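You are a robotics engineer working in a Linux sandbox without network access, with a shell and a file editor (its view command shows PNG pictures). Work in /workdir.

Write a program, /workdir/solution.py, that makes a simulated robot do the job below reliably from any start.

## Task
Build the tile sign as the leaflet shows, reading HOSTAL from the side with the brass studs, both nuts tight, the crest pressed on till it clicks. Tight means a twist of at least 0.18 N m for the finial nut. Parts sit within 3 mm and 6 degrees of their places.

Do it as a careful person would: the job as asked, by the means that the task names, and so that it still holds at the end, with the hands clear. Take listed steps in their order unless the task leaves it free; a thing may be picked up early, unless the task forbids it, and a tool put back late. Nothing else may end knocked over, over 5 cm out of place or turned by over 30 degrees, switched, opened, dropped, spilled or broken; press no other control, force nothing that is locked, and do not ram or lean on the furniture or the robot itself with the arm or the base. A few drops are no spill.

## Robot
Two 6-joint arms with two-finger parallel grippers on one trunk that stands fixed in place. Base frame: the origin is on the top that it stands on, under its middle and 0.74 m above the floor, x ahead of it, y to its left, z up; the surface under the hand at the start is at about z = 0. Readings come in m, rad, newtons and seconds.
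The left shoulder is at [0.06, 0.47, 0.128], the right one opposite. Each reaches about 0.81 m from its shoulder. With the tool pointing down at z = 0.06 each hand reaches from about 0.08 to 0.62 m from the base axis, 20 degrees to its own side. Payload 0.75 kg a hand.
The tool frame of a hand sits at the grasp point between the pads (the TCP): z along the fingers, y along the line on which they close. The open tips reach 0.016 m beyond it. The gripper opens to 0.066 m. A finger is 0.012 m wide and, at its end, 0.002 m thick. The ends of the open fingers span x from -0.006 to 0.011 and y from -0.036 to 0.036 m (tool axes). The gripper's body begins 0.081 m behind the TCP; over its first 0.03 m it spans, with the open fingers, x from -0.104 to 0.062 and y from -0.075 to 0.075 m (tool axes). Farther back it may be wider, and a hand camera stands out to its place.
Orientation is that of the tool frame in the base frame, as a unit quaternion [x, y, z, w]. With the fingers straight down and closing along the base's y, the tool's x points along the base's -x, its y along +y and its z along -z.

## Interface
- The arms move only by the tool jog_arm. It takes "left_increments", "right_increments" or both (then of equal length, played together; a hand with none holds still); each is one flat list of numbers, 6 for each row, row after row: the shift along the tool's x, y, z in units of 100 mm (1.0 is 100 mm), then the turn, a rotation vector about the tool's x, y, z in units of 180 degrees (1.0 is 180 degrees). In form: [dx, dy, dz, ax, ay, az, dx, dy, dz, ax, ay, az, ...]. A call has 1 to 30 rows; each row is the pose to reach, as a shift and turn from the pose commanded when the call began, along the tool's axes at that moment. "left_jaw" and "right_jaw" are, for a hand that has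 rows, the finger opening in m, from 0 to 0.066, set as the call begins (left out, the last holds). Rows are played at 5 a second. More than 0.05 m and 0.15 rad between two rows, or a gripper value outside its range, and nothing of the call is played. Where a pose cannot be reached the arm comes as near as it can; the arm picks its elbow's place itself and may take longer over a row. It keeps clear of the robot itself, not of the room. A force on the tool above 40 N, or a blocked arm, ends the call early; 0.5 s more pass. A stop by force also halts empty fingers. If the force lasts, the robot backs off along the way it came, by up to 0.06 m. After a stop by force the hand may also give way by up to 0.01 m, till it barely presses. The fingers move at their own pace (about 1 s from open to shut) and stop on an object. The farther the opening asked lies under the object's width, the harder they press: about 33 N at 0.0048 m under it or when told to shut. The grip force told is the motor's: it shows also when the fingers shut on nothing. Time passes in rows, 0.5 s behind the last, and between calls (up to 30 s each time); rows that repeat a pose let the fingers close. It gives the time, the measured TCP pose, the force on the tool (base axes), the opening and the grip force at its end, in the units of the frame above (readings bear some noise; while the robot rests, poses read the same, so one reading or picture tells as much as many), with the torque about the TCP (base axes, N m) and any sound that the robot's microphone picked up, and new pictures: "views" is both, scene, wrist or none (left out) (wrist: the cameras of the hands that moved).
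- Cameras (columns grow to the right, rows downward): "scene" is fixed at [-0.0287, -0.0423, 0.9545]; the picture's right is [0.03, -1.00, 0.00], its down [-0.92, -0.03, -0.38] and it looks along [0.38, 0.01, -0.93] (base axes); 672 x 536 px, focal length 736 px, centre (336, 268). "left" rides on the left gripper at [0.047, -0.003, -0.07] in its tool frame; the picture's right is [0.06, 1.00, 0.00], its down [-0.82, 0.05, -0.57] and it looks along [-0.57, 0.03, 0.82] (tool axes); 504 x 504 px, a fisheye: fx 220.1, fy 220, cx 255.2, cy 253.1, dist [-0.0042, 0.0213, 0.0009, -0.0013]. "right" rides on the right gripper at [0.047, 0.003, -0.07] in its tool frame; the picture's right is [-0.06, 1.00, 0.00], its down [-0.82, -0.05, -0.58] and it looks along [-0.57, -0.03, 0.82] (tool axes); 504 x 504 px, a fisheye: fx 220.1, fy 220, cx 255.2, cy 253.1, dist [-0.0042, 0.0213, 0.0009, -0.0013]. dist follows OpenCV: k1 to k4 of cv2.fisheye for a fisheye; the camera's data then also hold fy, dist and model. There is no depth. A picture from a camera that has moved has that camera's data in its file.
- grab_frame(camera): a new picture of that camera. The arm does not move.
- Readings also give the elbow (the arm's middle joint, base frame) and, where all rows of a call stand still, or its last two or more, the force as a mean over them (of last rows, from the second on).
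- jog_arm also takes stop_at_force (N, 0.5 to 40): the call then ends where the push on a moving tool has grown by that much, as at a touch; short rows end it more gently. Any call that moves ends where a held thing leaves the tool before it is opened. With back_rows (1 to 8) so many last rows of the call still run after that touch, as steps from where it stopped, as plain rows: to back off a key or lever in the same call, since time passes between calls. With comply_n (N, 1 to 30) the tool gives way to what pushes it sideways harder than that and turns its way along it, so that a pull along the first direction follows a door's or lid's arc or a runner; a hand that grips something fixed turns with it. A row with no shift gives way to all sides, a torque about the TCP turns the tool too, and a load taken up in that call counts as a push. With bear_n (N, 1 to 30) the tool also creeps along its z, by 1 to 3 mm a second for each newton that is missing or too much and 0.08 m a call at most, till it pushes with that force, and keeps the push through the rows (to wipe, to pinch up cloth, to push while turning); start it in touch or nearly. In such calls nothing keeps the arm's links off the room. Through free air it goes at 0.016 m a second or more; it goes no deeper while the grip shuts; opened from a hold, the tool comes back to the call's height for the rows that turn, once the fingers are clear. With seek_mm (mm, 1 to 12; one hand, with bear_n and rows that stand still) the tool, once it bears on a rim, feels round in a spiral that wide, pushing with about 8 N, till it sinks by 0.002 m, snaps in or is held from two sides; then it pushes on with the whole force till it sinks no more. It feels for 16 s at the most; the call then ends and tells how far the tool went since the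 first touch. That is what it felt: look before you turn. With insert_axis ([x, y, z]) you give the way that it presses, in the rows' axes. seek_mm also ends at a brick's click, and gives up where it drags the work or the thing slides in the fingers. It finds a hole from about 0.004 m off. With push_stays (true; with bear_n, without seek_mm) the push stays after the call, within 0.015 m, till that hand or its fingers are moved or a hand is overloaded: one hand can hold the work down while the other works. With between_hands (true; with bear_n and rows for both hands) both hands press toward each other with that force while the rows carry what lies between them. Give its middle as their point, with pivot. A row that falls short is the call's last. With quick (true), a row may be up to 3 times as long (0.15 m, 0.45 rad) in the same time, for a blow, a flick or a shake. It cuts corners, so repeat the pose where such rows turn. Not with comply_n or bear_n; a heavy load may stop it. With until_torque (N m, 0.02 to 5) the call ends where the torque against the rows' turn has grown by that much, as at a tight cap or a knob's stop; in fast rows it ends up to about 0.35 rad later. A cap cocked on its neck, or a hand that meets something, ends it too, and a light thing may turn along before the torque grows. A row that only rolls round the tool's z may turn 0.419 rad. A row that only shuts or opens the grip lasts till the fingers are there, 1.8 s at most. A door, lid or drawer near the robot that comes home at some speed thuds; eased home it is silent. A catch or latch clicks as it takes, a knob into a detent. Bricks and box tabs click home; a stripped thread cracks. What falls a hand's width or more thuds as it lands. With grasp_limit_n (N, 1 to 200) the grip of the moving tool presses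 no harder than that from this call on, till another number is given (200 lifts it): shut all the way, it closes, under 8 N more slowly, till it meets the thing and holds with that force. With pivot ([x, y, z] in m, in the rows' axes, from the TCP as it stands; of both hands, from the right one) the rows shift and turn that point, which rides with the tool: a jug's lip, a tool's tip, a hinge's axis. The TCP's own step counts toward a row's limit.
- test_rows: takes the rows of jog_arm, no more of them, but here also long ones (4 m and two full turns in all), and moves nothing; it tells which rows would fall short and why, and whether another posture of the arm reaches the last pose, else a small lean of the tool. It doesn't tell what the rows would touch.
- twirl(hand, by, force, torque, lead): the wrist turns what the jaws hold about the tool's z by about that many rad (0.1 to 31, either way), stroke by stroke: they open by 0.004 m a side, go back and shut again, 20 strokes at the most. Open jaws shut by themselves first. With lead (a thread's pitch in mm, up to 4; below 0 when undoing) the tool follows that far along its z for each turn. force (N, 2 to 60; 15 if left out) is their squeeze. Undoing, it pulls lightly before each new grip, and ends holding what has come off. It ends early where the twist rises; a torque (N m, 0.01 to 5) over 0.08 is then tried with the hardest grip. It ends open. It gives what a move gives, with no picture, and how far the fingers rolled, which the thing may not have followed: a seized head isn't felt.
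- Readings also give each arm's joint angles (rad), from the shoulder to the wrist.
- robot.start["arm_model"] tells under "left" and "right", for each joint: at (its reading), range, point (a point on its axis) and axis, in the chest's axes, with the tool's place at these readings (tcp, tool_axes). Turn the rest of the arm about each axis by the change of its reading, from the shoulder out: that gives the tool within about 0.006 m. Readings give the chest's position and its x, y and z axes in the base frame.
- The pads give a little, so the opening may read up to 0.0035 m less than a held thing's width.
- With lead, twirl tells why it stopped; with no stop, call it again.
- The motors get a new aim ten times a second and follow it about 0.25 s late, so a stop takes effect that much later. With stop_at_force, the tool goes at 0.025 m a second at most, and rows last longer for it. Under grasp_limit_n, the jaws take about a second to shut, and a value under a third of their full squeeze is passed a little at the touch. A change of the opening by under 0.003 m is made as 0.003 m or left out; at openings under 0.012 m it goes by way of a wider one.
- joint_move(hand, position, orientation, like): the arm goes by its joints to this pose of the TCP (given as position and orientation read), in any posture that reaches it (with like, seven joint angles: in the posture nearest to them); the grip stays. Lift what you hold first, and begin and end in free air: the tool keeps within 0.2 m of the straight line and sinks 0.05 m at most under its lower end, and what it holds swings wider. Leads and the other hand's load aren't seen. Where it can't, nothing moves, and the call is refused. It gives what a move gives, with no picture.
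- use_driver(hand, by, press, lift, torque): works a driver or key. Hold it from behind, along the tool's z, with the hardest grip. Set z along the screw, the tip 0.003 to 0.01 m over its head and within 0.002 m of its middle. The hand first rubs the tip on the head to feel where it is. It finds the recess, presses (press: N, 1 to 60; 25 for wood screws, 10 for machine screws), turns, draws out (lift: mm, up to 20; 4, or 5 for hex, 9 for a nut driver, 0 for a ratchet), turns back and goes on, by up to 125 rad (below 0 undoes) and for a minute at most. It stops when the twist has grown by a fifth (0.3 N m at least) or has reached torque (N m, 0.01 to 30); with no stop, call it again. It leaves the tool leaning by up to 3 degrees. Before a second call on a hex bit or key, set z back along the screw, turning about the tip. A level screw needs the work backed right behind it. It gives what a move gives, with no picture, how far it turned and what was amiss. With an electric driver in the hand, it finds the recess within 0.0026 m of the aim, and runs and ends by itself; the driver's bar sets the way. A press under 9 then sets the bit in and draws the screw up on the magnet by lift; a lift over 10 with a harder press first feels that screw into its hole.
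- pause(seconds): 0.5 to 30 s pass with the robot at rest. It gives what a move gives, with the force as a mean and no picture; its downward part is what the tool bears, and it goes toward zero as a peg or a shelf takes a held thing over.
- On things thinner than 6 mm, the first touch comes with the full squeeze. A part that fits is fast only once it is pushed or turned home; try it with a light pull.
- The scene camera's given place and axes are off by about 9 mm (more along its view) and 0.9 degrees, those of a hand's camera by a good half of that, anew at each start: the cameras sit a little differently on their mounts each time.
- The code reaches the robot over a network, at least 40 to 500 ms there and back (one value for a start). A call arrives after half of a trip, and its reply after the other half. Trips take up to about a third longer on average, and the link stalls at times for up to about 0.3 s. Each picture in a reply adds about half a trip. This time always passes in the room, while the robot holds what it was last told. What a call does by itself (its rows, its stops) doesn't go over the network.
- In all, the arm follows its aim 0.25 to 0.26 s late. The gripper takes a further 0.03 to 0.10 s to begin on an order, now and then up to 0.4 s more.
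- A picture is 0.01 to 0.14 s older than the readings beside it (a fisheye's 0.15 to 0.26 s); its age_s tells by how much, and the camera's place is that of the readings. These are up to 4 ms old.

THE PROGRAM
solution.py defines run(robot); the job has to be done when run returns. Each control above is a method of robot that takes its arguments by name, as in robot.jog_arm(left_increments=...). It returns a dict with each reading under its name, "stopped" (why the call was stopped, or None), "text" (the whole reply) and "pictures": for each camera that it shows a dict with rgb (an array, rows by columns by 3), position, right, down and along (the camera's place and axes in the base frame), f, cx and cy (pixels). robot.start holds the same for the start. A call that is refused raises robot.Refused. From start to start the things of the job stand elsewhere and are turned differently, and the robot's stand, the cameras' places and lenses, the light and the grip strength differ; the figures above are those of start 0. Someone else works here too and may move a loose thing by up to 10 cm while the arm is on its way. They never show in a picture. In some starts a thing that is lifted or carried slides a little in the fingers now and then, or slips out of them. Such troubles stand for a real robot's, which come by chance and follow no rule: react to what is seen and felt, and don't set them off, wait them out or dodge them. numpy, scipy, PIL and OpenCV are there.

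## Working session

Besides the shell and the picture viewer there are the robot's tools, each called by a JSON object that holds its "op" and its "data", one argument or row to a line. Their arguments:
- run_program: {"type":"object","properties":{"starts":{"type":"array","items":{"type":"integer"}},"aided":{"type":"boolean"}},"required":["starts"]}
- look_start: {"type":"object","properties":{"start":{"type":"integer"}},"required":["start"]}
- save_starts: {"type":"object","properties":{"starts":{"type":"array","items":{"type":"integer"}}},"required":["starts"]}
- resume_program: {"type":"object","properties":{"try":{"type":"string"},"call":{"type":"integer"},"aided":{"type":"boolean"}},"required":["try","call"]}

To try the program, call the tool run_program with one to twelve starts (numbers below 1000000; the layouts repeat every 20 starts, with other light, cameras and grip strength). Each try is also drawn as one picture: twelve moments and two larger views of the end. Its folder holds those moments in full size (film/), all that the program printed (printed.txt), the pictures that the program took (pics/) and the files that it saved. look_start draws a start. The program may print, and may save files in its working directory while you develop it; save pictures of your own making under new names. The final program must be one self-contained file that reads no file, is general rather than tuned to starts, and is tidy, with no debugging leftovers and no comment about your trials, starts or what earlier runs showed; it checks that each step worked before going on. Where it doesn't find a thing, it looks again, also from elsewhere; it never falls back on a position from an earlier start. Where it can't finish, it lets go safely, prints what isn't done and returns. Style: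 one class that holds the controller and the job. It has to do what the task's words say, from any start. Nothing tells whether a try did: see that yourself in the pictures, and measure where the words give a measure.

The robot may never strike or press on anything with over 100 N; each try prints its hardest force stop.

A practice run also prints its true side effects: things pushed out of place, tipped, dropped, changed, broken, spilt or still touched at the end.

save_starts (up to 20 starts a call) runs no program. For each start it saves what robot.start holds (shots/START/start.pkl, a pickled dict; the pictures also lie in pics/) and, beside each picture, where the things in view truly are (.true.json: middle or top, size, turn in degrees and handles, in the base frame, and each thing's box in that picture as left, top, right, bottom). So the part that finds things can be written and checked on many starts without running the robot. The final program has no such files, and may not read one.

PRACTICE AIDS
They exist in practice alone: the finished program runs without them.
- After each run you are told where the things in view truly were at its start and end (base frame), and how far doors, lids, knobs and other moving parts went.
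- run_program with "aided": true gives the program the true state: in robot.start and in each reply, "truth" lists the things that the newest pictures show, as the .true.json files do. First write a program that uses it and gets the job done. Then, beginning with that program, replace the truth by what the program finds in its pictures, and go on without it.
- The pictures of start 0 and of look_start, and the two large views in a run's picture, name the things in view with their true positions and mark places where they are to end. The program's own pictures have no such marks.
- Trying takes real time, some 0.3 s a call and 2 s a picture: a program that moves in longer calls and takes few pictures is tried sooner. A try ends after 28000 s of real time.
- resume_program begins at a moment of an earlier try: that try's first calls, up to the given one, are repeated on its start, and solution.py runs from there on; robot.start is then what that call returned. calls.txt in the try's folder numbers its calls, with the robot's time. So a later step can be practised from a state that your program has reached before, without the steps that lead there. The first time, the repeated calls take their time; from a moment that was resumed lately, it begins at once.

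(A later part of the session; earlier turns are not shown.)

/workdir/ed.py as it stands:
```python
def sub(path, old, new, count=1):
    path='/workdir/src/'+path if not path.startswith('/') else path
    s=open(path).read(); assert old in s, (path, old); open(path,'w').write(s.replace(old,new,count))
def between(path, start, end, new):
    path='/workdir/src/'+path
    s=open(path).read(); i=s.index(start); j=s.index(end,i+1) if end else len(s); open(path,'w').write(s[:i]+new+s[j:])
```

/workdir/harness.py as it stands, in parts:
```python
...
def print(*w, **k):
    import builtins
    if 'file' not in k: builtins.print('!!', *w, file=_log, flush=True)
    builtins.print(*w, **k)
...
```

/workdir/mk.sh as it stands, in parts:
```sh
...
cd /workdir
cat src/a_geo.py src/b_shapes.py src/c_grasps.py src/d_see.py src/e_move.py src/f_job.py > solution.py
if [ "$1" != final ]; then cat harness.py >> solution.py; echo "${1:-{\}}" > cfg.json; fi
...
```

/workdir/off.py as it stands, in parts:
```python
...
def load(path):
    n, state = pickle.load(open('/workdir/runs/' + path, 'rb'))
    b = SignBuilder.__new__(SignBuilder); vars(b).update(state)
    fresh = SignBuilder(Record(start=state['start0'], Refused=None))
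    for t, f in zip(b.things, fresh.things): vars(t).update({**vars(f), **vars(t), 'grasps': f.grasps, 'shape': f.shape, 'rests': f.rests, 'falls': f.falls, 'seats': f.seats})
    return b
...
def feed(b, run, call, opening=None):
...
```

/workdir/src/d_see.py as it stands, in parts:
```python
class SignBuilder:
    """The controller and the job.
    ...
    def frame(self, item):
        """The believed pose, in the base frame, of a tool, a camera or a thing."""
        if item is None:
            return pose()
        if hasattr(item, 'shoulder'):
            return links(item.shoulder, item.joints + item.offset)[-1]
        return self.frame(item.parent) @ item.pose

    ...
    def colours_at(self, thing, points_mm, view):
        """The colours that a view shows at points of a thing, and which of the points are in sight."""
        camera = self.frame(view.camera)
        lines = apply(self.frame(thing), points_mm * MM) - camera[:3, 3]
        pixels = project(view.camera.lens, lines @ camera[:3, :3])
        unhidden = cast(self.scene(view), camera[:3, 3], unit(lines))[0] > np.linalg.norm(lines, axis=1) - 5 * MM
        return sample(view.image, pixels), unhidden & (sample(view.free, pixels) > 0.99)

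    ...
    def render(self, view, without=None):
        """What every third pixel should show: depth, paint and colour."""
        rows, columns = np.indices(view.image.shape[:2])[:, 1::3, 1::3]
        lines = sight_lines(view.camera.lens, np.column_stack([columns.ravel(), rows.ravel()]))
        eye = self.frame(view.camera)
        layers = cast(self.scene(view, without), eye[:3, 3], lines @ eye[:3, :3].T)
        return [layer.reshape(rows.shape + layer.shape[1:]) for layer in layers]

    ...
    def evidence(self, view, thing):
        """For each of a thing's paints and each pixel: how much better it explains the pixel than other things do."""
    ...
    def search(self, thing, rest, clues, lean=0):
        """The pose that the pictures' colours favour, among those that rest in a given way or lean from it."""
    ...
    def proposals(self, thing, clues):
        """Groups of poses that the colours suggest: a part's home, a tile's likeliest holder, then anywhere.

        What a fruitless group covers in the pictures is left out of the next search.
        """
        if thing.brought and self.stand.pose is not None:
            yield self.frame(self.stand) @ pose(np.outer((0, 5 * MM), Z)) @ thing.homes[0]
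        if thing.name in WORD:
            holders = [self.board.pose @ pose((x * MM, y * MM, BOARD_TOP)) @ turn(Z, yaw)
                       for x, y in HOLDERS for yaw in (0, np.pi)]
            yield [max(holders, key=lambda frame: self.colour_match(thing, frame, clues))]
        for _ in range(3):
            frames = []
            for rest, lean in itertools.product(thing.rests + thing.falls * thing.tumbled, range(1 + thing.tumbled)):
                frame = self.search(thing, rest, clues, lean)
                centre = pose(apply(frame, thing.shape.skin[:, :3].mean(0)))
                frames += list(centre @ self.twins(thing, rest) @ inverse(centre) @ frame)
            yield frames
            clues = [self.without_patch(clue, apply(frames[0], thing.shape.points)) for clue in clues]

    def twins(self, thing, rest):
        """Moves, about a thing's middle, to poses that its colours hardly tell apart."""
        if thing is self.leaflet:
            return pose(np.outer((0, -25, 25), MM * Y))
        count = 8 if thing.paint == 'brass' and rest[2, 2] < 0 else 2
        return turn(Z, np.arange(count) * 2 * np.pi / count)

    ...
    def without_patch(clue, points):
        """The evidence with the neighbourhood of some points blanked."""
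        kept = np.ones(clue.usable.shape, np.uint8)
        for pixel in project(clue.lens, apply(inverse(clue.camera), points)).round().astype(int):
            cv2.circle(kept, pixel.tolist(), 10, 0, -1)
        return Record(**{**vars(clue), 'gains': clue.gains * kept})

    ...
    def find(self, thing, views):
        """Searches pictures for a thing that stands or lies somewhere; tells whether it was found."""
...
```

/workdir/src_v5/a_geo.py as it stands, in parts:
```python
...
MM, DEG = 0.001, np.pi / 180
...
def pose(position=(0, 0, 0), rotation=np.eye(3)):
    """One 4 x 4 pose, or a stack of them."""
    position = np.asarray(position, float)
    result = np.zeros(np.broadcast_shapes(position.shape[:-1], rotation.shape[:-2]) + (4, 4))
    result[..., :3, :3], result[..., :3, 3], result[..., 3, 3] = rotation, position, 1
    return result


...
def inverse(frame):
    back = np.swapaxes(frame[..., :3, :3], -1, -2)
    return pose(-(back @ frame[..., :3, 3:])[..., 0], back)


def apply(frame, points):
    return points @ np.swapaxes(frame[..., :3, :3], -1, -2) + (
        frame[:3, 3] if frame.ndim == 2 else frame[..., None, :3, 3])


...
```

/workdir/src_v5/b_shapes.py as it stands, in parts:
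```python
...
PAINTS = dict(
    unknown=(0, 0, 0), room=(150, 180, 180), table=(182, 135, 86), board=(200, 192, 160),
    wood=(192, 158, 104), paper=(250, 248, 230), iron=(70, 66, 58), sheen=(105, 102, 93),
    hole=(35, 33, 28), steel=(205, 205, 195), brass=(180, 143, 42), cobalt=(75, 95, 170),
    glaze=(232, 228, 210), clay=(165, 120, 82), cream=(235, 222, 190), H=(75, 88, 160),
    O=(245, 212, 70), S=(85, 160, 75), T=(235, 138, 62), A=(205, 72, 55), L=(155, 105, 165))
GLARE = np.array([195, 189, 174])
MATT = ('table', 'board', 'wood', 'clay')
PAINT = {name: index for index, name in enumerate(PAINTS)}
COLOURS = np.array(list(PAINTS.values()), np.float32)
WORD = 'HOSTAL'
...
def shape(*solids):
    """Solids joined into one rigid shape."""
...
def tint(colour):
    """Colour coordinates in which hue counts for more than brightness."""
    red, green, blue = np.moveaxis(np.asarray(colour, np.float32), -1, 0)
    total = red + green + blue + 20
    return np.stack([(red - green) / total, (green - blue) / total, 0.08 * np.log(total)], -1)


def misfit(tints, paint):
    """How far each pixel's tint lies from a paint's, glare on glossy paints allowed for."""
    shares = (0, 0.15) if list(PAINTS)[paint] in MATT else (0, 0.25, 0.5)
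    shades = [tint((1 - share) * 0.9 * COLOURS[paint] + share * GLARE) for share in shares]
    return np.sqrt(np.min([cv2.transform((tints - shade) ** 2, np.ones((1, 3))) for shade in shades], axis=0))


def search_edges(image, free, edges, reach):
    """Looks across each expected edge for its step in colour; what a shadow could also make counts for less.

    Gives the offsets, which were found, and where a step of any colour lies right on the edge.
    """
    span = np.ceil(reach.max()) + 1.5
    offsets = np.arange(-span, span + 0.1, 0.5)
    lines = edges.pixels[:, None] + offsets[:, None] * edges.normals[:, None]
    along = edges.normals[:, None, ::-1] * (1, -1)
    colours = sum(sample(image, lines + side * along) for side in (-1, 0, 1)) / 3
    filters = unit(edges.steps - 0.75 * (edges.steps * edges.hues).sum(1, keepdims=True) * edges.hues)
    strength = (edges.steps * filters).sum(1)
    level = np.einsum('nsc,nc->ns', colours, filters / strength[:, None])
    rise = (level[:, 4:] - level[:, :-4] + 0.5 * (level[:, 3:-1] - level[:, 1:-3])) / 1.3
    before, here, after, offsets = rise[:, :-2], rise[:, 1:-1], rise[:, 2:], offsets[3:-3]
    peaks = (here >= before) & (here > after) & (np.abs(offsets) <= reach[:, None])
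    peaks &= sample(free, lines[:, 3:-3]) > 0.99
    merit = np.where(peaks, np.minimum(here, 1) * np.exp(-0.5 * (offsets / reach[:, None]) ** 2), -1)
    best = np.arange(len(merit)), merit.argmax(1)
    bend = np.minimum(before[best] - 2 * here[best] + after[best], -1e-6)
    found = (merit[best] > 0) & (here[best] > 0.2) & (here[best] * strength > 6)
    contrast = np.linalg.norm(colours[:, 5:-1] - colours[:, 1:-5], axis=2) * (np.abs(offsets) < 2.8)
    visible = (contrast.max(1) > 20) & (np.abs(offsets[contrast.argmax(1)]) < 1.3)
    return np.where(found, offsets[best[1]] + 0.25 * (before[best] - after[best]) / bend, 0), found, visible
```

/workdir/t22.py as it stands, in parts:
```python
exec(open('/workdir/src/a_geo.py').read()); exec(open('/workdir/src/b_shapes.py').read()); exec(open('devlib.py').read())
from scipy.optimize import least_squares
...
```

View /workdir/v/a.jpg

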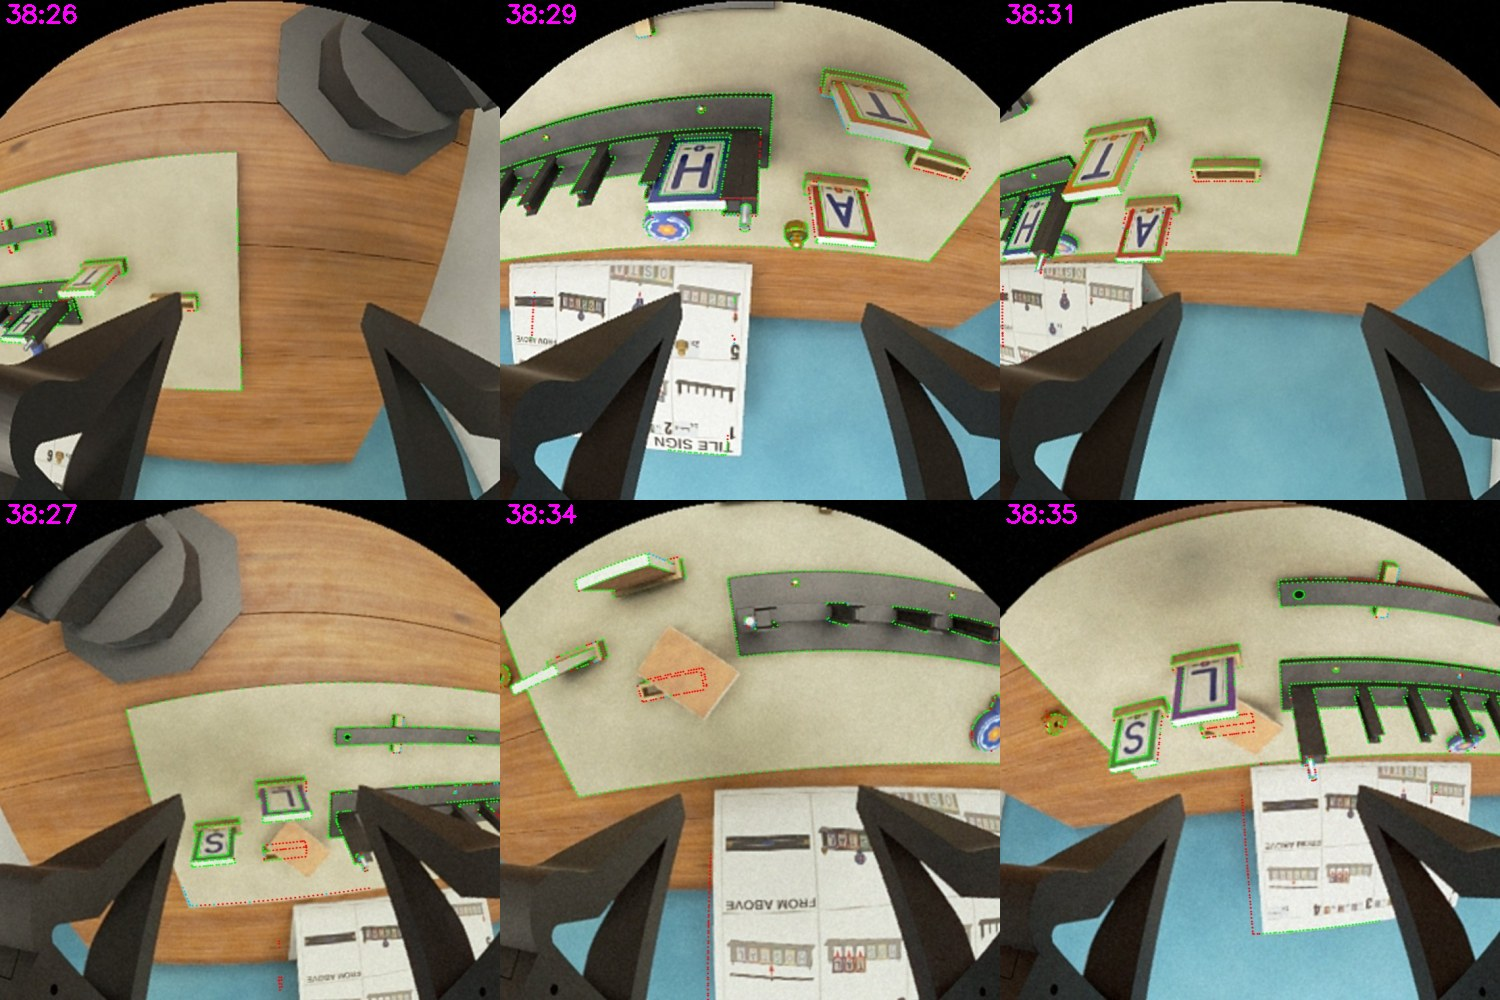

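```bash
cd /workdir; cat > /tmp/a.py <<'E'
import sys; sys.path.insert(0,'/workdir')
from off import *
np.set_printoptions(suppress=True, precision=3, linewidth=200)
run='040_start138'
b=load(run+'/ck_O.pkl'); O=b.tiles[1]; O.pose=None; O.tumbled=True
for k in range(26,36): feed(b,run,k,.066)
ims=[]
for v in [b.views[i] for i in (-10,-7,-9,-2)]:
    c=b.evidence(v,O); g=c.gains[c.layer[PAINT['clay']]].astype(np.float32)
    ims.append(np.vstack([v.image.clip(0,255).astype(np.uint8)[...,::-1], cv2.applyColorMap(((g+0.5)/1.5*255).astype(np.uint8), cv2.COLORMAP_JET)]))
    _,paint,_=b.render(v); m=(paint==PAINT['table'])&(v.free[1::3,1::3]>0)
    t=tint(v.image)[1::3,1::3]
    print('table', np.median(v.image[1::3,1::3][m],0), np.percentile(misfit(t,PAINT['table'])[m],(20,50,80,95)), np.percentile(misfit(t,PAINT['clay'])[m],(20,50,80,95)))
cv2.imwrite('v/a.jpg',np.hstack(ims),[1,85])
E
python /tmp/a.py
```

```text
table [178.404 134.497  93.252] [0.012 0.016 0.024 0.04 ] [0.014 0.019 0.03  0.048]
table [183.956 131.011  81.777] [0.017 0.025 0.097 0.133] [0.025 0.034 0.092 0.128]
table [187.5   144.298  98.461] [0.013 0.018 0.029 0.087] [0.02  0.028 0.038 0.086]
table [174.585 124.609  73.333] [0.024 0.041 0.114 0.123] [0.034 0.049 0.109 0.119]
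```

View /workdir/v/a.jpg

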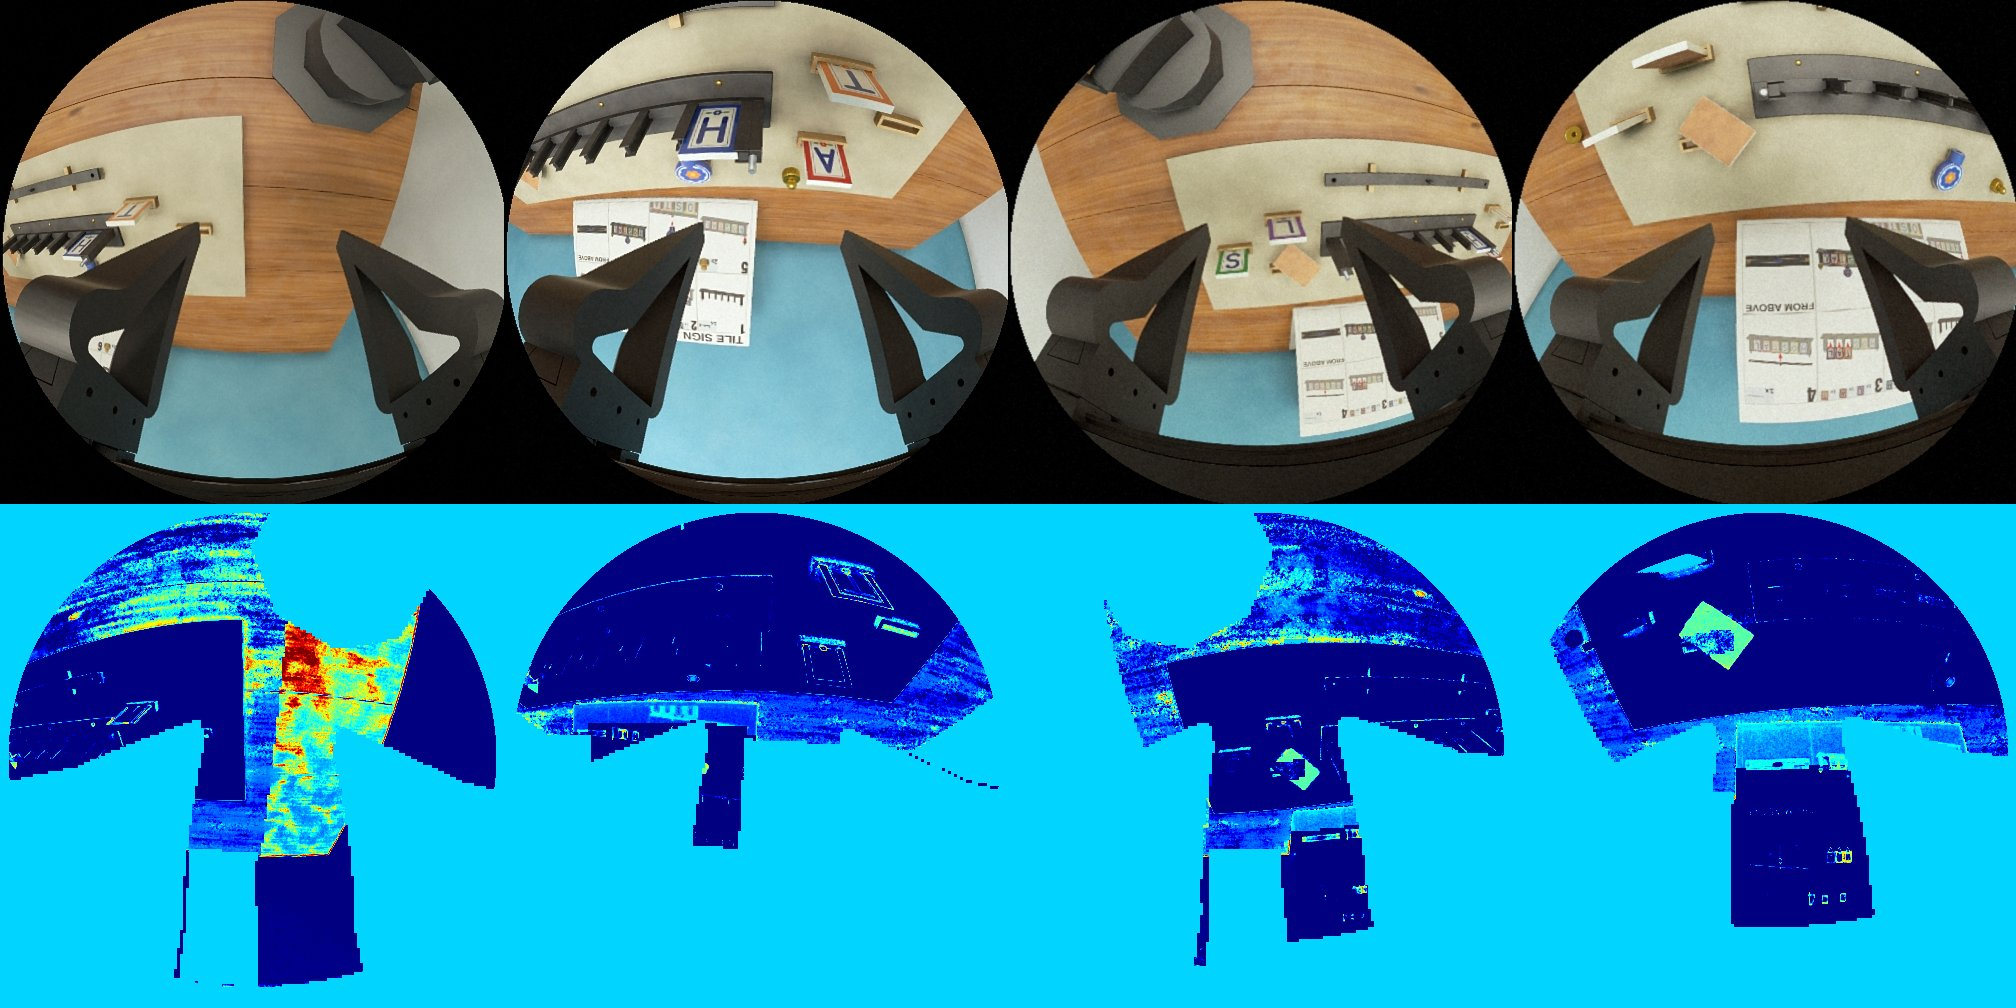

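```bash
cd /workdir; ls runs | cut -c1-3 | uniq -c | tr '\n' ' '; echo; grep -l 'slipped out' runs/*/log.txt | while read f; do d=$(dirname $f); echo "$d $(ls $d/pics 2>/dev/null | wc -l) $(ls $d | grep -c ck_) $(grep 'slipped out' $f | cut -d: -f1 | tr '\n' ' ')"; done; df -h /workdir | tail -1
```

```text
      1 002       1 003       1 004       1 005       1 006       1 007       1 008       6 009       1 010       2 011       1 012       1 013       1 014       1 015       1 016       1 017       1 018       1 019       1 020       1 021       2 022       1 023       1 024       6 025       1 026       1 027       6 028       8 029       8 030       8 031       8 032       3 033      12 039      12 040 
runs/029_start57 362 10 !! S !! second nut 
runs/031_start80 398 10 !! H !! S !! first nut !! crest 
runs/031_start81 252 7 !! O !! T !! bar 
runs/031_start82 274 7 !! A !! L !! bar 
runs/031_start83 518 10 !! H !! T !! first nut !! crest !! crest !! crest 
runs/031_start84 434 9 !! O !! L !! bar !! second nut 
runs/031_start85 386 10 !! S !! A !! second nut 
runs/031_start86 596 1 !! H 
runs/031_start87 160 4 !! T 
runs/040_start108 334 10 !! bar 
runs/040_start138 660 2 !! O 
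runs/040_start166 498 10 !! bar 
/dev/vda        252G   14G   69G  17% /
```

```bash
cd /workdir; sed -i 's/t.brought=True;/t.brought=t.homes is not None;/' t47.py; time python t47.py | tee /tmp/before.txt
```

```text
029_start57 S     10 [ 375 -295   47] [ 0.02 -0.93 -0.37] 0.88/399 | [ 375 -295   47] [ 0.02 -0.93 -0.37] 0.89/398 9s
029_start57 secon 10 [195 104  18] [-0.   -0.02  1.  ] 0.96/113 | [194 104  18] [-0.02  0.01  1.  ] 0.97/114 7s
031_start80 H     10 [348 324  54] [0.01 0.31 0.95] 0.97/362 | [349 322  54] [0.02 0.28 0.96] 0.97/358 8s
031_start80 S     10 [ 348 -262   48] [-0.   -0.01  1.  ] 0.91/328 | [ 348 -262   48] [-0.   -0.01  1.  ] 0.92/311 9s
031_start80 first 10 [471 -20  19] [0.   0.03 1.  ] 0.83/226 | [471 -20  19] [-0.02 -0.01  1.  ] 0.89/228 6s
031_start80 crest 10 [417 129  21] [-0.99  0.02 -0.11] 0.94/132 | [417 129  21] [ 0.99 -0.01 -0.11] 0.95/128 7s
031_start81 O     10 [ 415 -347   49] [ 0.11 -0.    0.99] 0.97/235 | [ 415 -347   49] [ 0.11 -0.    0.99] 0.97/235 2s
031_start81 T     10 [303  61  38] [0.01 1.   0.  ] 0.95/708 | [303  62  38] [ 0.01  1.   -0.  ] 0.95/712 9s
031_start81 bar   10 [256 -93  27] [0.02 0.   1.  ] 0.94/1089 | [256 -93  27] [0.02 0.   1.  ] 0.94/1089 5s
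031_start82 A     10 [402 283  50] [ 0. -0.  1.] 0.96/270 | [402 283  50] [ 0. -0.  1.] 0.96/270 2s
031_start82 L     10 [310 -98  47] [-0.   -1.   -0.02] 0.98/642 | [310 -98  47] [-0.   -1.   -0.02] 0.98/633 9s
031_start82 bar   10 [293  61  20] [ 0.41 -0.   -0.91] 0.81/1261 | [291  49  24] [ 0.42 -0.02  0.91] 0.86/1485 6s
031_start83 H     10 [366 167  48] [-0.    0.01  1.  ] 0.88/434 | [366 167  48] [0.01 0.01 1.  ] 0.89/444 8s
031_start83 T     10 [320 195  49] [0.01 0.01 1.  ] 0.84/340 | [320 195  49] [0.01 0.01 1.  ] 0.84/340 2s
031_start83 first 10 [ 431 -234   26] [-0.9   0.08 -0.42] 0.98/95 | [ 431 -235   26] [-0.9  -0.04 -0.44] 0.98/92 6s
031_start83 crest 10 [440  34  23] [-0.99  0.03 -0.11] 0.88/129 | [440  34  23] [-0.99  0.03 -0.11] 0.88/127 6s
031_start83 crest 10 [442  37  23] [ 0.99 -0.03 -0.11] 0.80/126 | [442  37  23] [-0.99  0.03 -0.11] 0.84/129 6s
031_start83 crest 10 [439   3  23] [-0.99 -0.01 -0.13] 0.67/136 | [439   3  23] [-0.99 -0.01 -0.13] 0.67/130 6s
031_start84 O     10 [ 414 -301   49] [0.01 0.   1.  ] 0.88/354 | [ 414 -301   49] [0.01 0.   1.  ] 0.88/349 8s
031_start84 L     10 [ 310 -384   49] [-0.   -0.01  1.  ] 0.87/215 | [ 310 -384   49] [-0.   -0.01  1.  ] 0.87/215 2s
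031_start84 bar   10 [ 370 -133  112] [0.02 0.03 1.  ] 0.86/1217 | [ 370 -133  112] [0.02 0.03 1.  ] 0.86/1217 2s
031_start84 secon 10 [343 313  10] [0.1  0.99 0.09] 0.81/186 | [343 313  11] [-0.23 -0.97  0.08] 0.79/187 6s
031_start85 S     10 [ 308 -261   49] [0.01 0.01 1.  ] 0.94/298 | [ 308 -261   49] [0.01 0.01 1.  ] 0.94/298 2s
031_start85 A     10 [369 296  41] [ 0.01 -0.99 -0.13] 0.99/346 | [369 296  41] [ 0.01 -0.99 -0.13] 0.99/346 8s
031_start85 secon 10 [ 311 -136   25] [-0.98 -0.19 -0.02] 0.86/266 | [ 311 -136   24] [-0.95 -0.3  -0.01] 0.87/263 7s
031_start86 H     10 none!! | none!! 18s
031_start87 T     10 [307 148  15] [-1.   -0.01 -0.  ] 0.86/582 | [307 148  15] [-1.   -0.01 -0.  ] 0.87/578 10s
040_start108 bar   10 [262 -89  26] [-0.05  0.    1.  ] 0.97/1247 | [262 -89  26] [ 0.06 -0.    1.  ] 0.97/1253 6s
040_start138 O     10 none!! | none!! 21s
040_start166 bar   10 [242  51  26] [-0.06  0.    1.  ] 0.95/1030 | [242  51  26] [0.05 0.   1.  ] 0.96/1032 5s
real	5m0.133s
user	9m16.233s
sys	0m4.733s
```

```bash
cd /workdir; cat > /tmp/e.py <<'E'
from ed import *
between('b_shapes.py', "def misfit(", "def search_edges(", '''def misfit(tints, paint):
    """How far each pixel's tint lies from a paint's, in any of the lights in which that is seen."""
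    lights = LIGHTS.get(list(PAINTS)[paint], GLOSSY)
    shades = [tint(light * COLOURS[paint] + glare * GLARE) for light, glare in lights]
    return np.sqrt(np.min([cv2.transform((tints - shade) ** 2, np.ones((1, 3))) for shade in shades], axis=0))


''')
sub('b_shapes.py', "MATT = ('table', 'board', 'wood', 'clay')\n", """MATT, GLOSSY = ((0.9, 0), (0.765, 0.15)), ((0.9, 0), (0.675, 0.25), (0.45, 0.5))   # shares of paint and glare
LIGHTS = dict(table=MATT, board=MATT, wood=MATT, clay=(*MATT, (1.3, 0)))
""")
E
cat ed.py; PYTHONPATH=. python /tmp/e.py; grep -n 'def misfit' -A9 src/b_shapes.py; python t47.py start86 start138 start87; W=170 ./show.sh 031_start86 'H at' | grep -v 'creep\|reach\|travel\|refit' | sed -n 1,40p
```

```text
def sub(path, old, new, count=1):
    path='/workdir/src/'+path if not path.startswith('/') else path
    s=open(path).read(); assert old in s, (path, old); open(path,'w').write(s.replace(old,new,count))
def between(path, start, end, new):
    path='/workdir/src/'+path
    s=open(path).read(); i=s.index(start); j=s.index(end,i+1) if end else len(s); open(path,'w').write(s[:i]+new+s[j:])
254:def misfit(tints, paint):
255-    """How far each pixel's tint lies from a paint's, in any of the lights in which that is seen."""
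256-    lights = LIGHTS.get(list(PAINTS)[paint], GLOSSY)
257-    shades = [tint(light * COLOURS[paint] + glare * GLARE) for light, glare in lights]
258-    return np.sqrt(np.min([cv2.transform((tints - shade) ** 2, np.ones((1, 3))) for shade in shades], axis=0))
259-
260-
261-def search_edges(image, free, edges, reach):
262-    """Looks across each expected edge for its step in colour; what a shadow could also make counts for less.
263-
031_start86 H     10 none!! | none!! 18s
031_start87 T     10 [307 148  15] [-1.   -0.01 -0.  ] 0.86/582 | [307 148  15] [-1.   -0.01 -0.  ] 0.87/578 9s
040_start138 O     10 none!! | none!! 20s
== H at call 30 clock 38.7 real 119
 plan H l:start:30 l:goal:30
 #31 jaws l 26.0 -> 25.9 0.1N
 #33 look15 l H:99/90
 #35 look16 l H:99/91
 #38 jaws l 0.0 -> 7.0 32.6N
 plan H l:start:31 l:goal:30
 DROP H [333.7 252. 165.]
 #41 ** jog_arm {'heard': 'thud'}
!! H: the H slipped out of the fingers
 #45 jaws l 66.0 -> 65.5 0.1N
 #46 jaws r 66.0 -> 65.9 0.1N
 #48 look17 l stand:97/117
 #49 look18 r stand:99/184
 #51 look19 l stand:99/352
 #53 look20 l stand:93/876
 #55 look21 l stand:87/284
 #57 look22 l stand:95/551
 #60 look23 r stand:97/408
 #62 look24 r stand:97/613
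 #64 look25 r stand:93/201 crest:59/22
 #66 look26 r stand:96/337
 find H [330.3 317.2 34.] [0.84, 0.55, 0.05] 28 264
 find H [375.7 248.4 36.6] [0.66, -0.59, 0.47] 35 312
 #68 look27 l stand:98/131
 #69 look28 r stand:99/157
 #71 look29 l stand:86/421
 #73 look30 l stand:93/574
 #75 look31 l 
 #77 look32 l stand:89/147 crest:42/31
 #80 look33 r stand:95/384
 #82 look34 r stand:96/531
 #84 look35 r 
 #86 look36 r stand:94/143
 find H [301. -551.6 81.5] [0.75, -0.2, -0.63] 6 84
 find H [292.8 -514.7 73.3] [0.41, 0.35, -0.84] 15 112
 find H [348.9 -576.3 36.3] [0.9, -0.34, -0.26] 12 108
 #88 look37 l stand:95/122
 #89 look38 r stand:98/218
 #91 look39 l stand:92/535 A:35/68
```

```bash
cd /workdir; cat > /tmp/a.py <<'E'
import sys; sys.path.insert(0,'/workdir')
from off import *
np.set_printoptions(suppress=True, precision=2, linewidth=200)
tp = SignBuilder.try_pose
def try_pose(self, thing, frame, views):
    r = tp(self, thing, frame, views); f=self.frame(thing); c=thing.shape.centres[0]
    if thing.name in WORD: print('   from', apply(frame,c)/MM, frame[2,:3], 'to', apply(f,c)/MM, f[2,:3], *r)
    return r
SignBuilder.try_pose = try_pose
cm = SignBuilder.colour_match
def colour_match(self, thing, frame, clues):
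    m=cm(self,thing,frame,clues)
    if thing.name in WORD: print('match', apply(frame,thing.shape.centres[0])/MM, frame[2,:3], round(m,2))
    return m
ims=[]
for run,name,looks,show in (('040_start138','O',range(26,36),(1,8)),('031_start86','H',range(17,27),(4,5))):
    b=load(f'{run}/ck_{name}.pkl'); O=b.tiles[WORD.index(name)]; O.pose=None; O.tumbled=True; b.leaflet.pose=None
    for k in looks: feed(b,run,k,.066)
    b.find(b.leaflet,b.views)
    for v in [b.views[i] for i in show]:
        c=b.evidence(v,O); g=c.gains[c.layer[PAINT['clay']]].astype(np.float32)
        ims.append(np.vstack([v.image.clip(0,255).astype(np.uint8)[...,::-1], cv2.applyColorMap(((g+0.5)/1.5*255).astype(np.uint8), cv2.COLORMAP_JET)]))
    print(run); b.find(O,b.views)
cv2.imwrite('v/a.jpg',np.hstack(ims),[1,85])
E
python /tmp/a.py
```

```text
040_start138
   from [141.76 227.48  17.44] [1. 0. 0.] to [138.7  226.31  34.42] [0.98 0.03 0.19] 54 158
   from [140.79 226.95  17.44] [1. 0. 0.] to [138.08 223.39  31.84] [ 0.96 -0.08  0.27] 50 157
   from [141.02 219.57  23.62] [0.99 0.15 0.06] to [140.4  221.3   43.21] [ 0.92 -0.08  0.38] 56 142
   from [142.01 219.93  23.62] [0.99 0.15 0.06] to [139.05 209.07  35.28] [0.96 0.05 0.27] 51 175
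   from [ 602.09 -159.46   35.24] [-0.67  0.16  0.73] to [ 602.09 -159.46   35.24] [-0.67  0.16  0.73] 0 14
   from [141.21 229.47  17.61] [1. 0. 0.] to [138.47 241.63  34.2 ] [0.93 0.06 0.37] 51 155
   from [142.22 229.91  17.61] [1. 0. 0.] to [138.61 228.03  33.74] [ 0.95 -0.03  0.32] 53 167
   from [139.46 215.56  24.9 ] [1.   0.02 0.  ] to [140.54 212.41  44.15] [0.96 0.08 0.28] 53 144
   from [138.45 215.14  24.9 ] [1.   0.02 0.  ] to [140.17 221.54  43.44] [ 0.92 -0.1   0.39] 52 142
   from [141.61 214.84  17.6 ] [1. 0. 0.] to [139.58 203.74  39.83] [0.91 0.13 0.39] 52 156
   from [140.6  214.42  17.6 ] [1. 0. 0.] to [137.52 215.8   27.63] [ 0.98 -0.01  0.2 ] 52 178
   from [140.6  234.4   16.93] [ 0.98  0.16 -0.08] to [134.05 239.2   12.09] [ 0.97  0.17 -0.2 ] 46 163
   from [141.5  234.98  16.93] [ 0.98  0.16 -0.08] to [141.59 224.06  39.27] [ 0.94 -0.01  0.35] 58 175
031_start86
```

View /workdir/v/a.jpg

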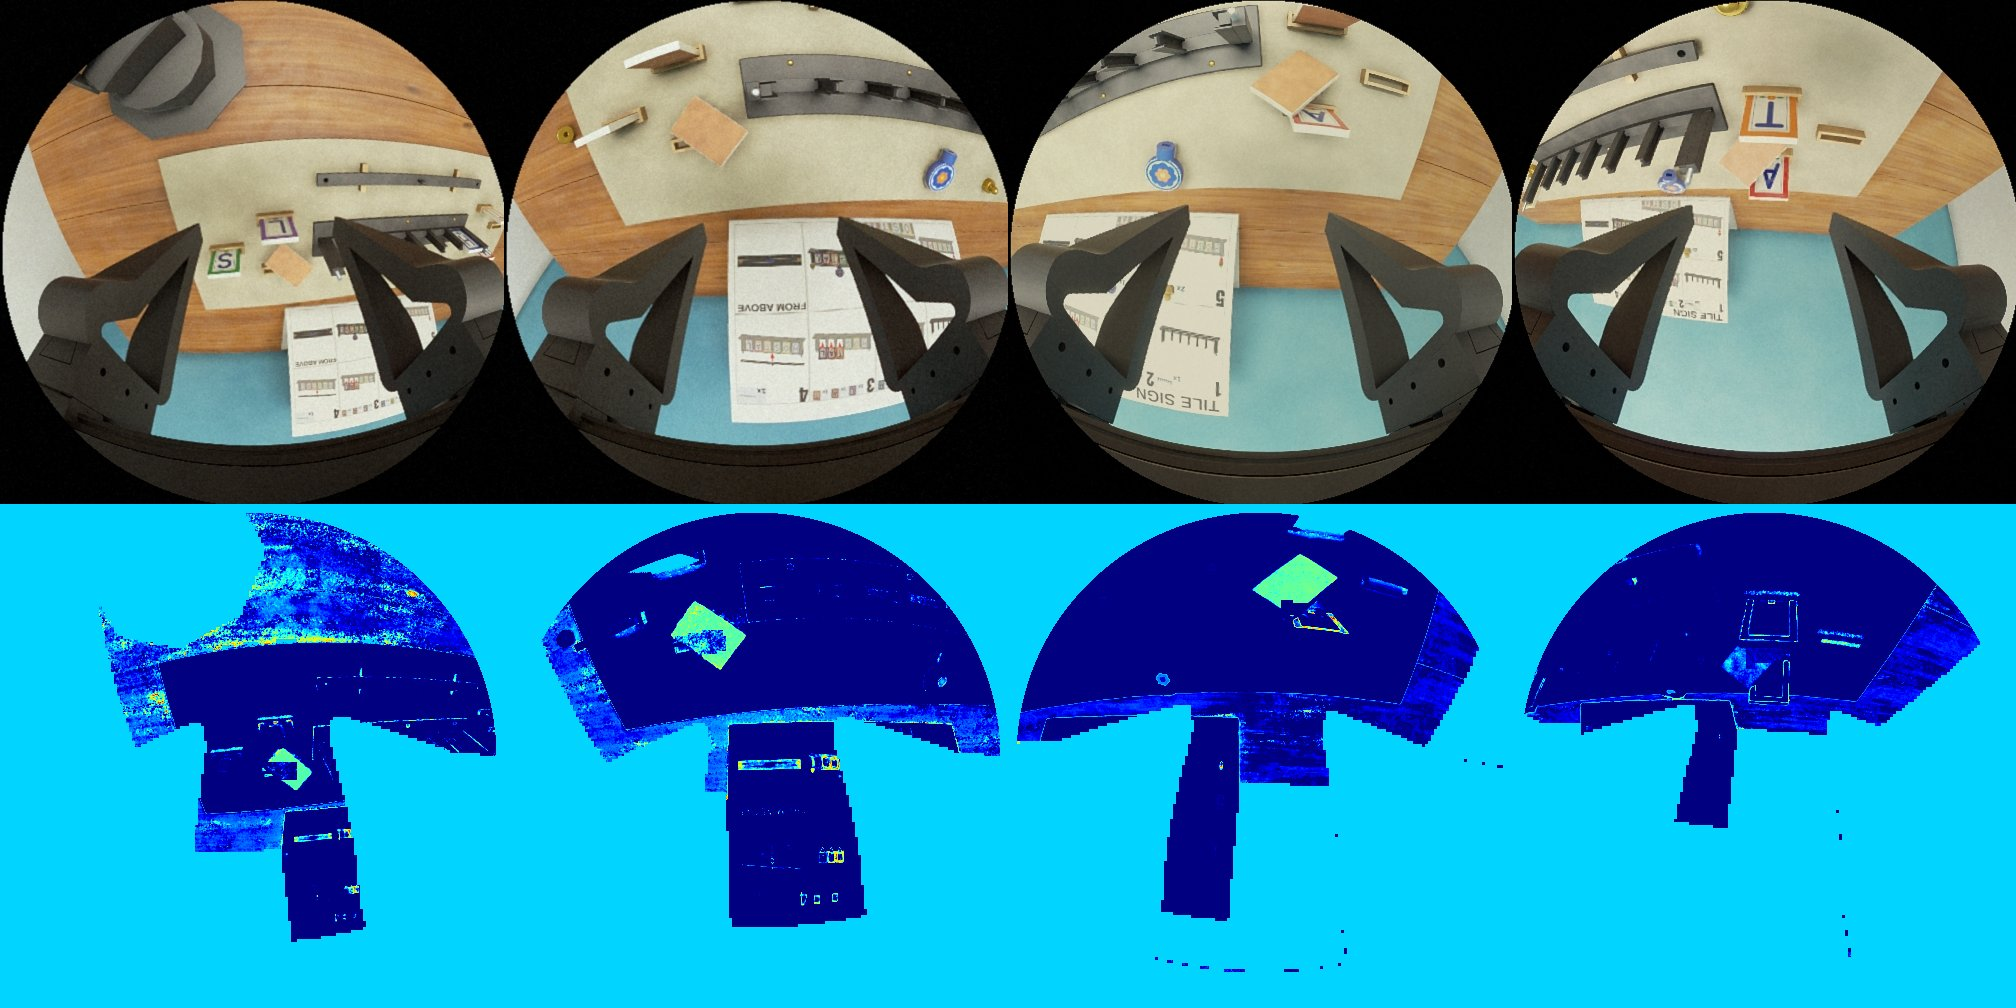

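```bash
cd /workdir; cat > /tmp/a.py <<'E'
import sys; sys.path.insert(0,'/workdir')
from off import *
np.set_printoptions(suppress=True, precision=3, linewidth=200)
for run,name,looks,show in (('040_start138','O',range(26,36),((1,(292,257)),(8,(220,122)))),('031_start86','H',range(17,27),((4,(290,80)),(5,(228,160))))):
    b=load(f'{run}/ck_{name}.pkl'); O=b.tiles[WORD.index(name)]; O.pose=None; O.tumbled=True; b.leaflet.pose=None
    for k in looks: feed(b,run,k,.066)
    for i,(x,y) in show:
        v=b.views[i]; c=v.image[y-2:y+3,x-2:x+3].mean((0,1)); t=tint(c[None,None])
        print(run,c,t.ravel(), {p:round(float(misfit(t,PAINT[p])[0,0]),3) for p in ('clay','board','wood','table','T','A','O','H')})
    # backs of standing tiles
    for T in b.tiles:
        if T.pose is None: continue
        for v in b.views:
            col,sh=b.colours_at(T,np.array([(4,y,z) for y in (-10,0,10) for z in (35,45,55)]),v)
            eye=(inverse(b.frame(T))@b.frame(v.camera))[:3,3]
            if sh.all() and eye[0]>0.25*np.linalg.norm(eye): print('   back',T.name,col.mean(0).round(),tint(col.mean(0)), (b.frame(T)[:3,0]).round(1))
E
python /tmp/a.py
```

```text
040_start138 [211.833 174.064 121.994] [0.072 0.099 0.502] {'clay': 0.037, 'board': 0.072, 'wood': 0.017, 'table': 0.027, 'T': 0.027, 'A': 0.095, 'O': 0.052, 'H': 0.174}
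040_start138 [204.906 162.093 111.626] [0.086 0.101 0.497] {'clay': 0.029, 'board': 0.085, 'wood': 0.022, 'table': 0.016, 'T': 0.019, 'A': 0.087, 'O': 0.062, 'H': 0.183}
031_start86 [209.896 174.653 118.641] [0.067 0.107 0.501] {'clay': 0.043, 'board': 0.074, 'wood': 0.018, 'table': 0.031, 'T': 0.036, 'A': 0.104, 'O': 0.043, 'H': 0.179}
031_start86 [217.864 188.478 147.2  ] [0.051 0.072 0.508] {'clay': 0.053, 'board': 0.042, 'wood': 0.032, 'table': 0.053, 'T': 0.046, 'A': 0.099, 'O': 0.064, 'H': 0.142}
```

```bash
cd /workdir; cp src_v5/b_shapes.py src/b_shapes.py; cat > /tmp/e.py <<'E'
from ed import *
between('b_shapes.py', "def misfit(", "def search_edges(", '''def misfit(tints, paint):
    """How far each pixel's tint lies from a paint's, glare allowed for."""
    name = list(PAINTS)[paint]
    shades = [tint((1 - share) * np.array(colour) + share * GLARE)
              for colour in (0.9 * COLOURS[paint], *FULLY_LIT.get(name, ()))
              for share in ((0, 0.15) if name in MATT else (0, 0.25, 0.5))]
    return np.sqrt(np.min([cv2.transform((tints - shade) ** 2, np.ones((1, 3))) for shade in shades], axis=0))


''')
sub('b_shapes.py', "GLARE = np", "FULLY_LIT = dict(clay=[(208, 167, 114), (216, 184, 138)])\nGLARE = np")
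between('d_see.py', "        for _ in range(3):\n            frames = []", "    def twins(", '''        ways = list(itertools.product(thing.rests + thing.falls * thing.tumbled, range(1 + thing.tumbled)))
        covered = [[] for _ in ways]
        for _ in range(3):
            frames = []
            for (rest, lean), points in zip(ways, covered):
                frame = self.search(thing, rest, [self.without_patch(clue, points) for clue in clues], lean)
                centre = pose(apply(frame, thing.shape.skin[:, :3].mean(0)))
                frames += list(centre @ self.twins(thing, rest) @ inverse(centre) @ frame)
                points += list(apply(frame, thing.shape.points))
            yield frames

''')
sub('d_see.py', "apply(inverse(clue.camera), points)).round()", "apply(inverse(clue.camera), np.reshape(points, (-1, 3)))).round()")
sub('d_see.py', "What a fruitless group covers in the pictures is left out of the next search.", "What a fruitless proposal covers in the pictures is left out of the next search of its kind.")
E
PYTHONPATH=. python /tmp/e.py; python t47.py start86 start138 start87
```

```text
031_start86 H     10 [361 282  43] [ 0.7  -0.5   0.52] 0.84/301 | [361 282  43] [ 0.69 -0.5   0.52] 0.83/308 11s
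031_start87 T     10 [307 148  15] [-1.   -0.01 -0.  ] 0.86/582 | [307 148  15] [-1.   -0.01 -0.  ] 0.87/578 11s
040_start138 O     10 [ 407 -314   26] [ 0.96 -0.17 -0.22] 0.80/285 | [ 406 -314   26] [0.96 0.16 0.24] 0.81/294 10s
```

```bash
cd /workdir; cat t38.py; for k in tile nut; do (timeout 500 python t38.py $k 40 | tail -3) & done; wait
```

```text
# offline: plans for parts dropped at random places
import os; os.environ['OPENBLAS_NUM_THREADS']='1'
from off import *
from multiprocessing import Pool
what=sys.argv[1]; N=int(sys.argv[2])
ck={'nut':'first_nut','crest':'crest','tile':'T','bar':'bar'}[what]
cks=sorted(glob.glob(f'runs/030_*/ck_{ck}.pkl'))
def one(seed):
    rng=np.random.default_rng(seed); f=cks[seed%len(cks)]; b=load(f[5:])
    t={'nut':b.nuts[0],'crest':b.crest,'tile':b.tiles[3],'bar':b.bar}[what]
    obs=b.obstacles(without=t)
    while True:
        rest=t.rests[-1] if what=='nut' else (t.rests+t.falls)[rng.integers(len(t.rests))] if what!='bar' else (t.rests+t.falls)[rng.integers(2)]
        fr=b.resting(t,(b.board.pose@pose(rng.uniform((-.15,-.38,0),(.15,.38,0)))@turn(Z,rng.uniform(-np.pi,np.pi))@rest)[None])[0]
        g=gap(t.shape,fr,obs)
        if g>1*MM: break
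    b.put(t,b.board,fr,1,1)
    if what=='nut': b.assign_studs(t,b.nuts[1])
    out=f'{seed} {f[14:16]} {fr[:3,3]/MM} up{fr[2,:3].round(1)} gap{g/MM:.0f} '; t0=time.time(); steps=0
    for step in range(12):
        try: P=b.plan(t)
        except RuntimeError: return out+'FAIL',0,0
        if step==0: out+=brief(P)+f' {time.time()-t0:.1f}s | '
        a=P[0].arm; noise=rng.normal(size=6)*(1*MM,0,1*MM,0,3*DEG,0)
        if a.holding is None:
            a.joints=b.postures(a,b.frame(t)@P[0].grasp.pose); a.holding,a.grasp=t,P[0].grasp; b.put(t,a,b.frame(a)@nudge(inverse(P[0].grasp.pose),noise),1,1); out+='take '
        elif P[1].kind=='air':
            c=P[2].arm; a.holding=None; c.joints=b.postures(c,P[2].frame@P[2].grasp.pose); c.holding,c.grasp=t,P[2].grasp; b.put(t,c,b.frame(c)@nudge(inverse(P[2].grasp.pose),noise),1,1); out+='air '
        elif P[1].kind=='board' and what=='nut' and P[1].frame[2,2]>0.7:
            a.holding=None; b.put(t,b.board,b.resting(t,pose(P[1].frame[:3,3])[None])[0],1,1); out+='tip '
        elif P[1].kind=='board':
            a.holding=None; b.put(t,b.board,P[1].frame,1,1); out+='down '
        else: return out+'OK',1,step
    return out+'LOOP',0,0
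with Pool(2) as p: R=p.map(one,range(N))
for r in R:
    if not r[1] or len(sys.argv)>3: print(r[0])
print(sum(r[1] for r in R),'of',N,'steps',np.bincount([r[2] for r in R]))
23 78 [ 465.465 -299.658   16.181] up[1. 0. 0.] gap4 FAIL
33 56 [ 293.114 -329.278   16.345] up[ 1. -0.  0.] gap27 FAIL
34 of 40 steps [ 6  0 30  4]
16 50 [ 371.726 -278.881   30.298] up[-0.9 -0.  -0.4] gap3 FAIL
21 65 [416.395 153.539  29.953] up[-0.9  0.  -0.4] gap2 FAIL
37 of 40 steps [ 3  0  0 16  0 14  0  6  0  0  0  1]
```

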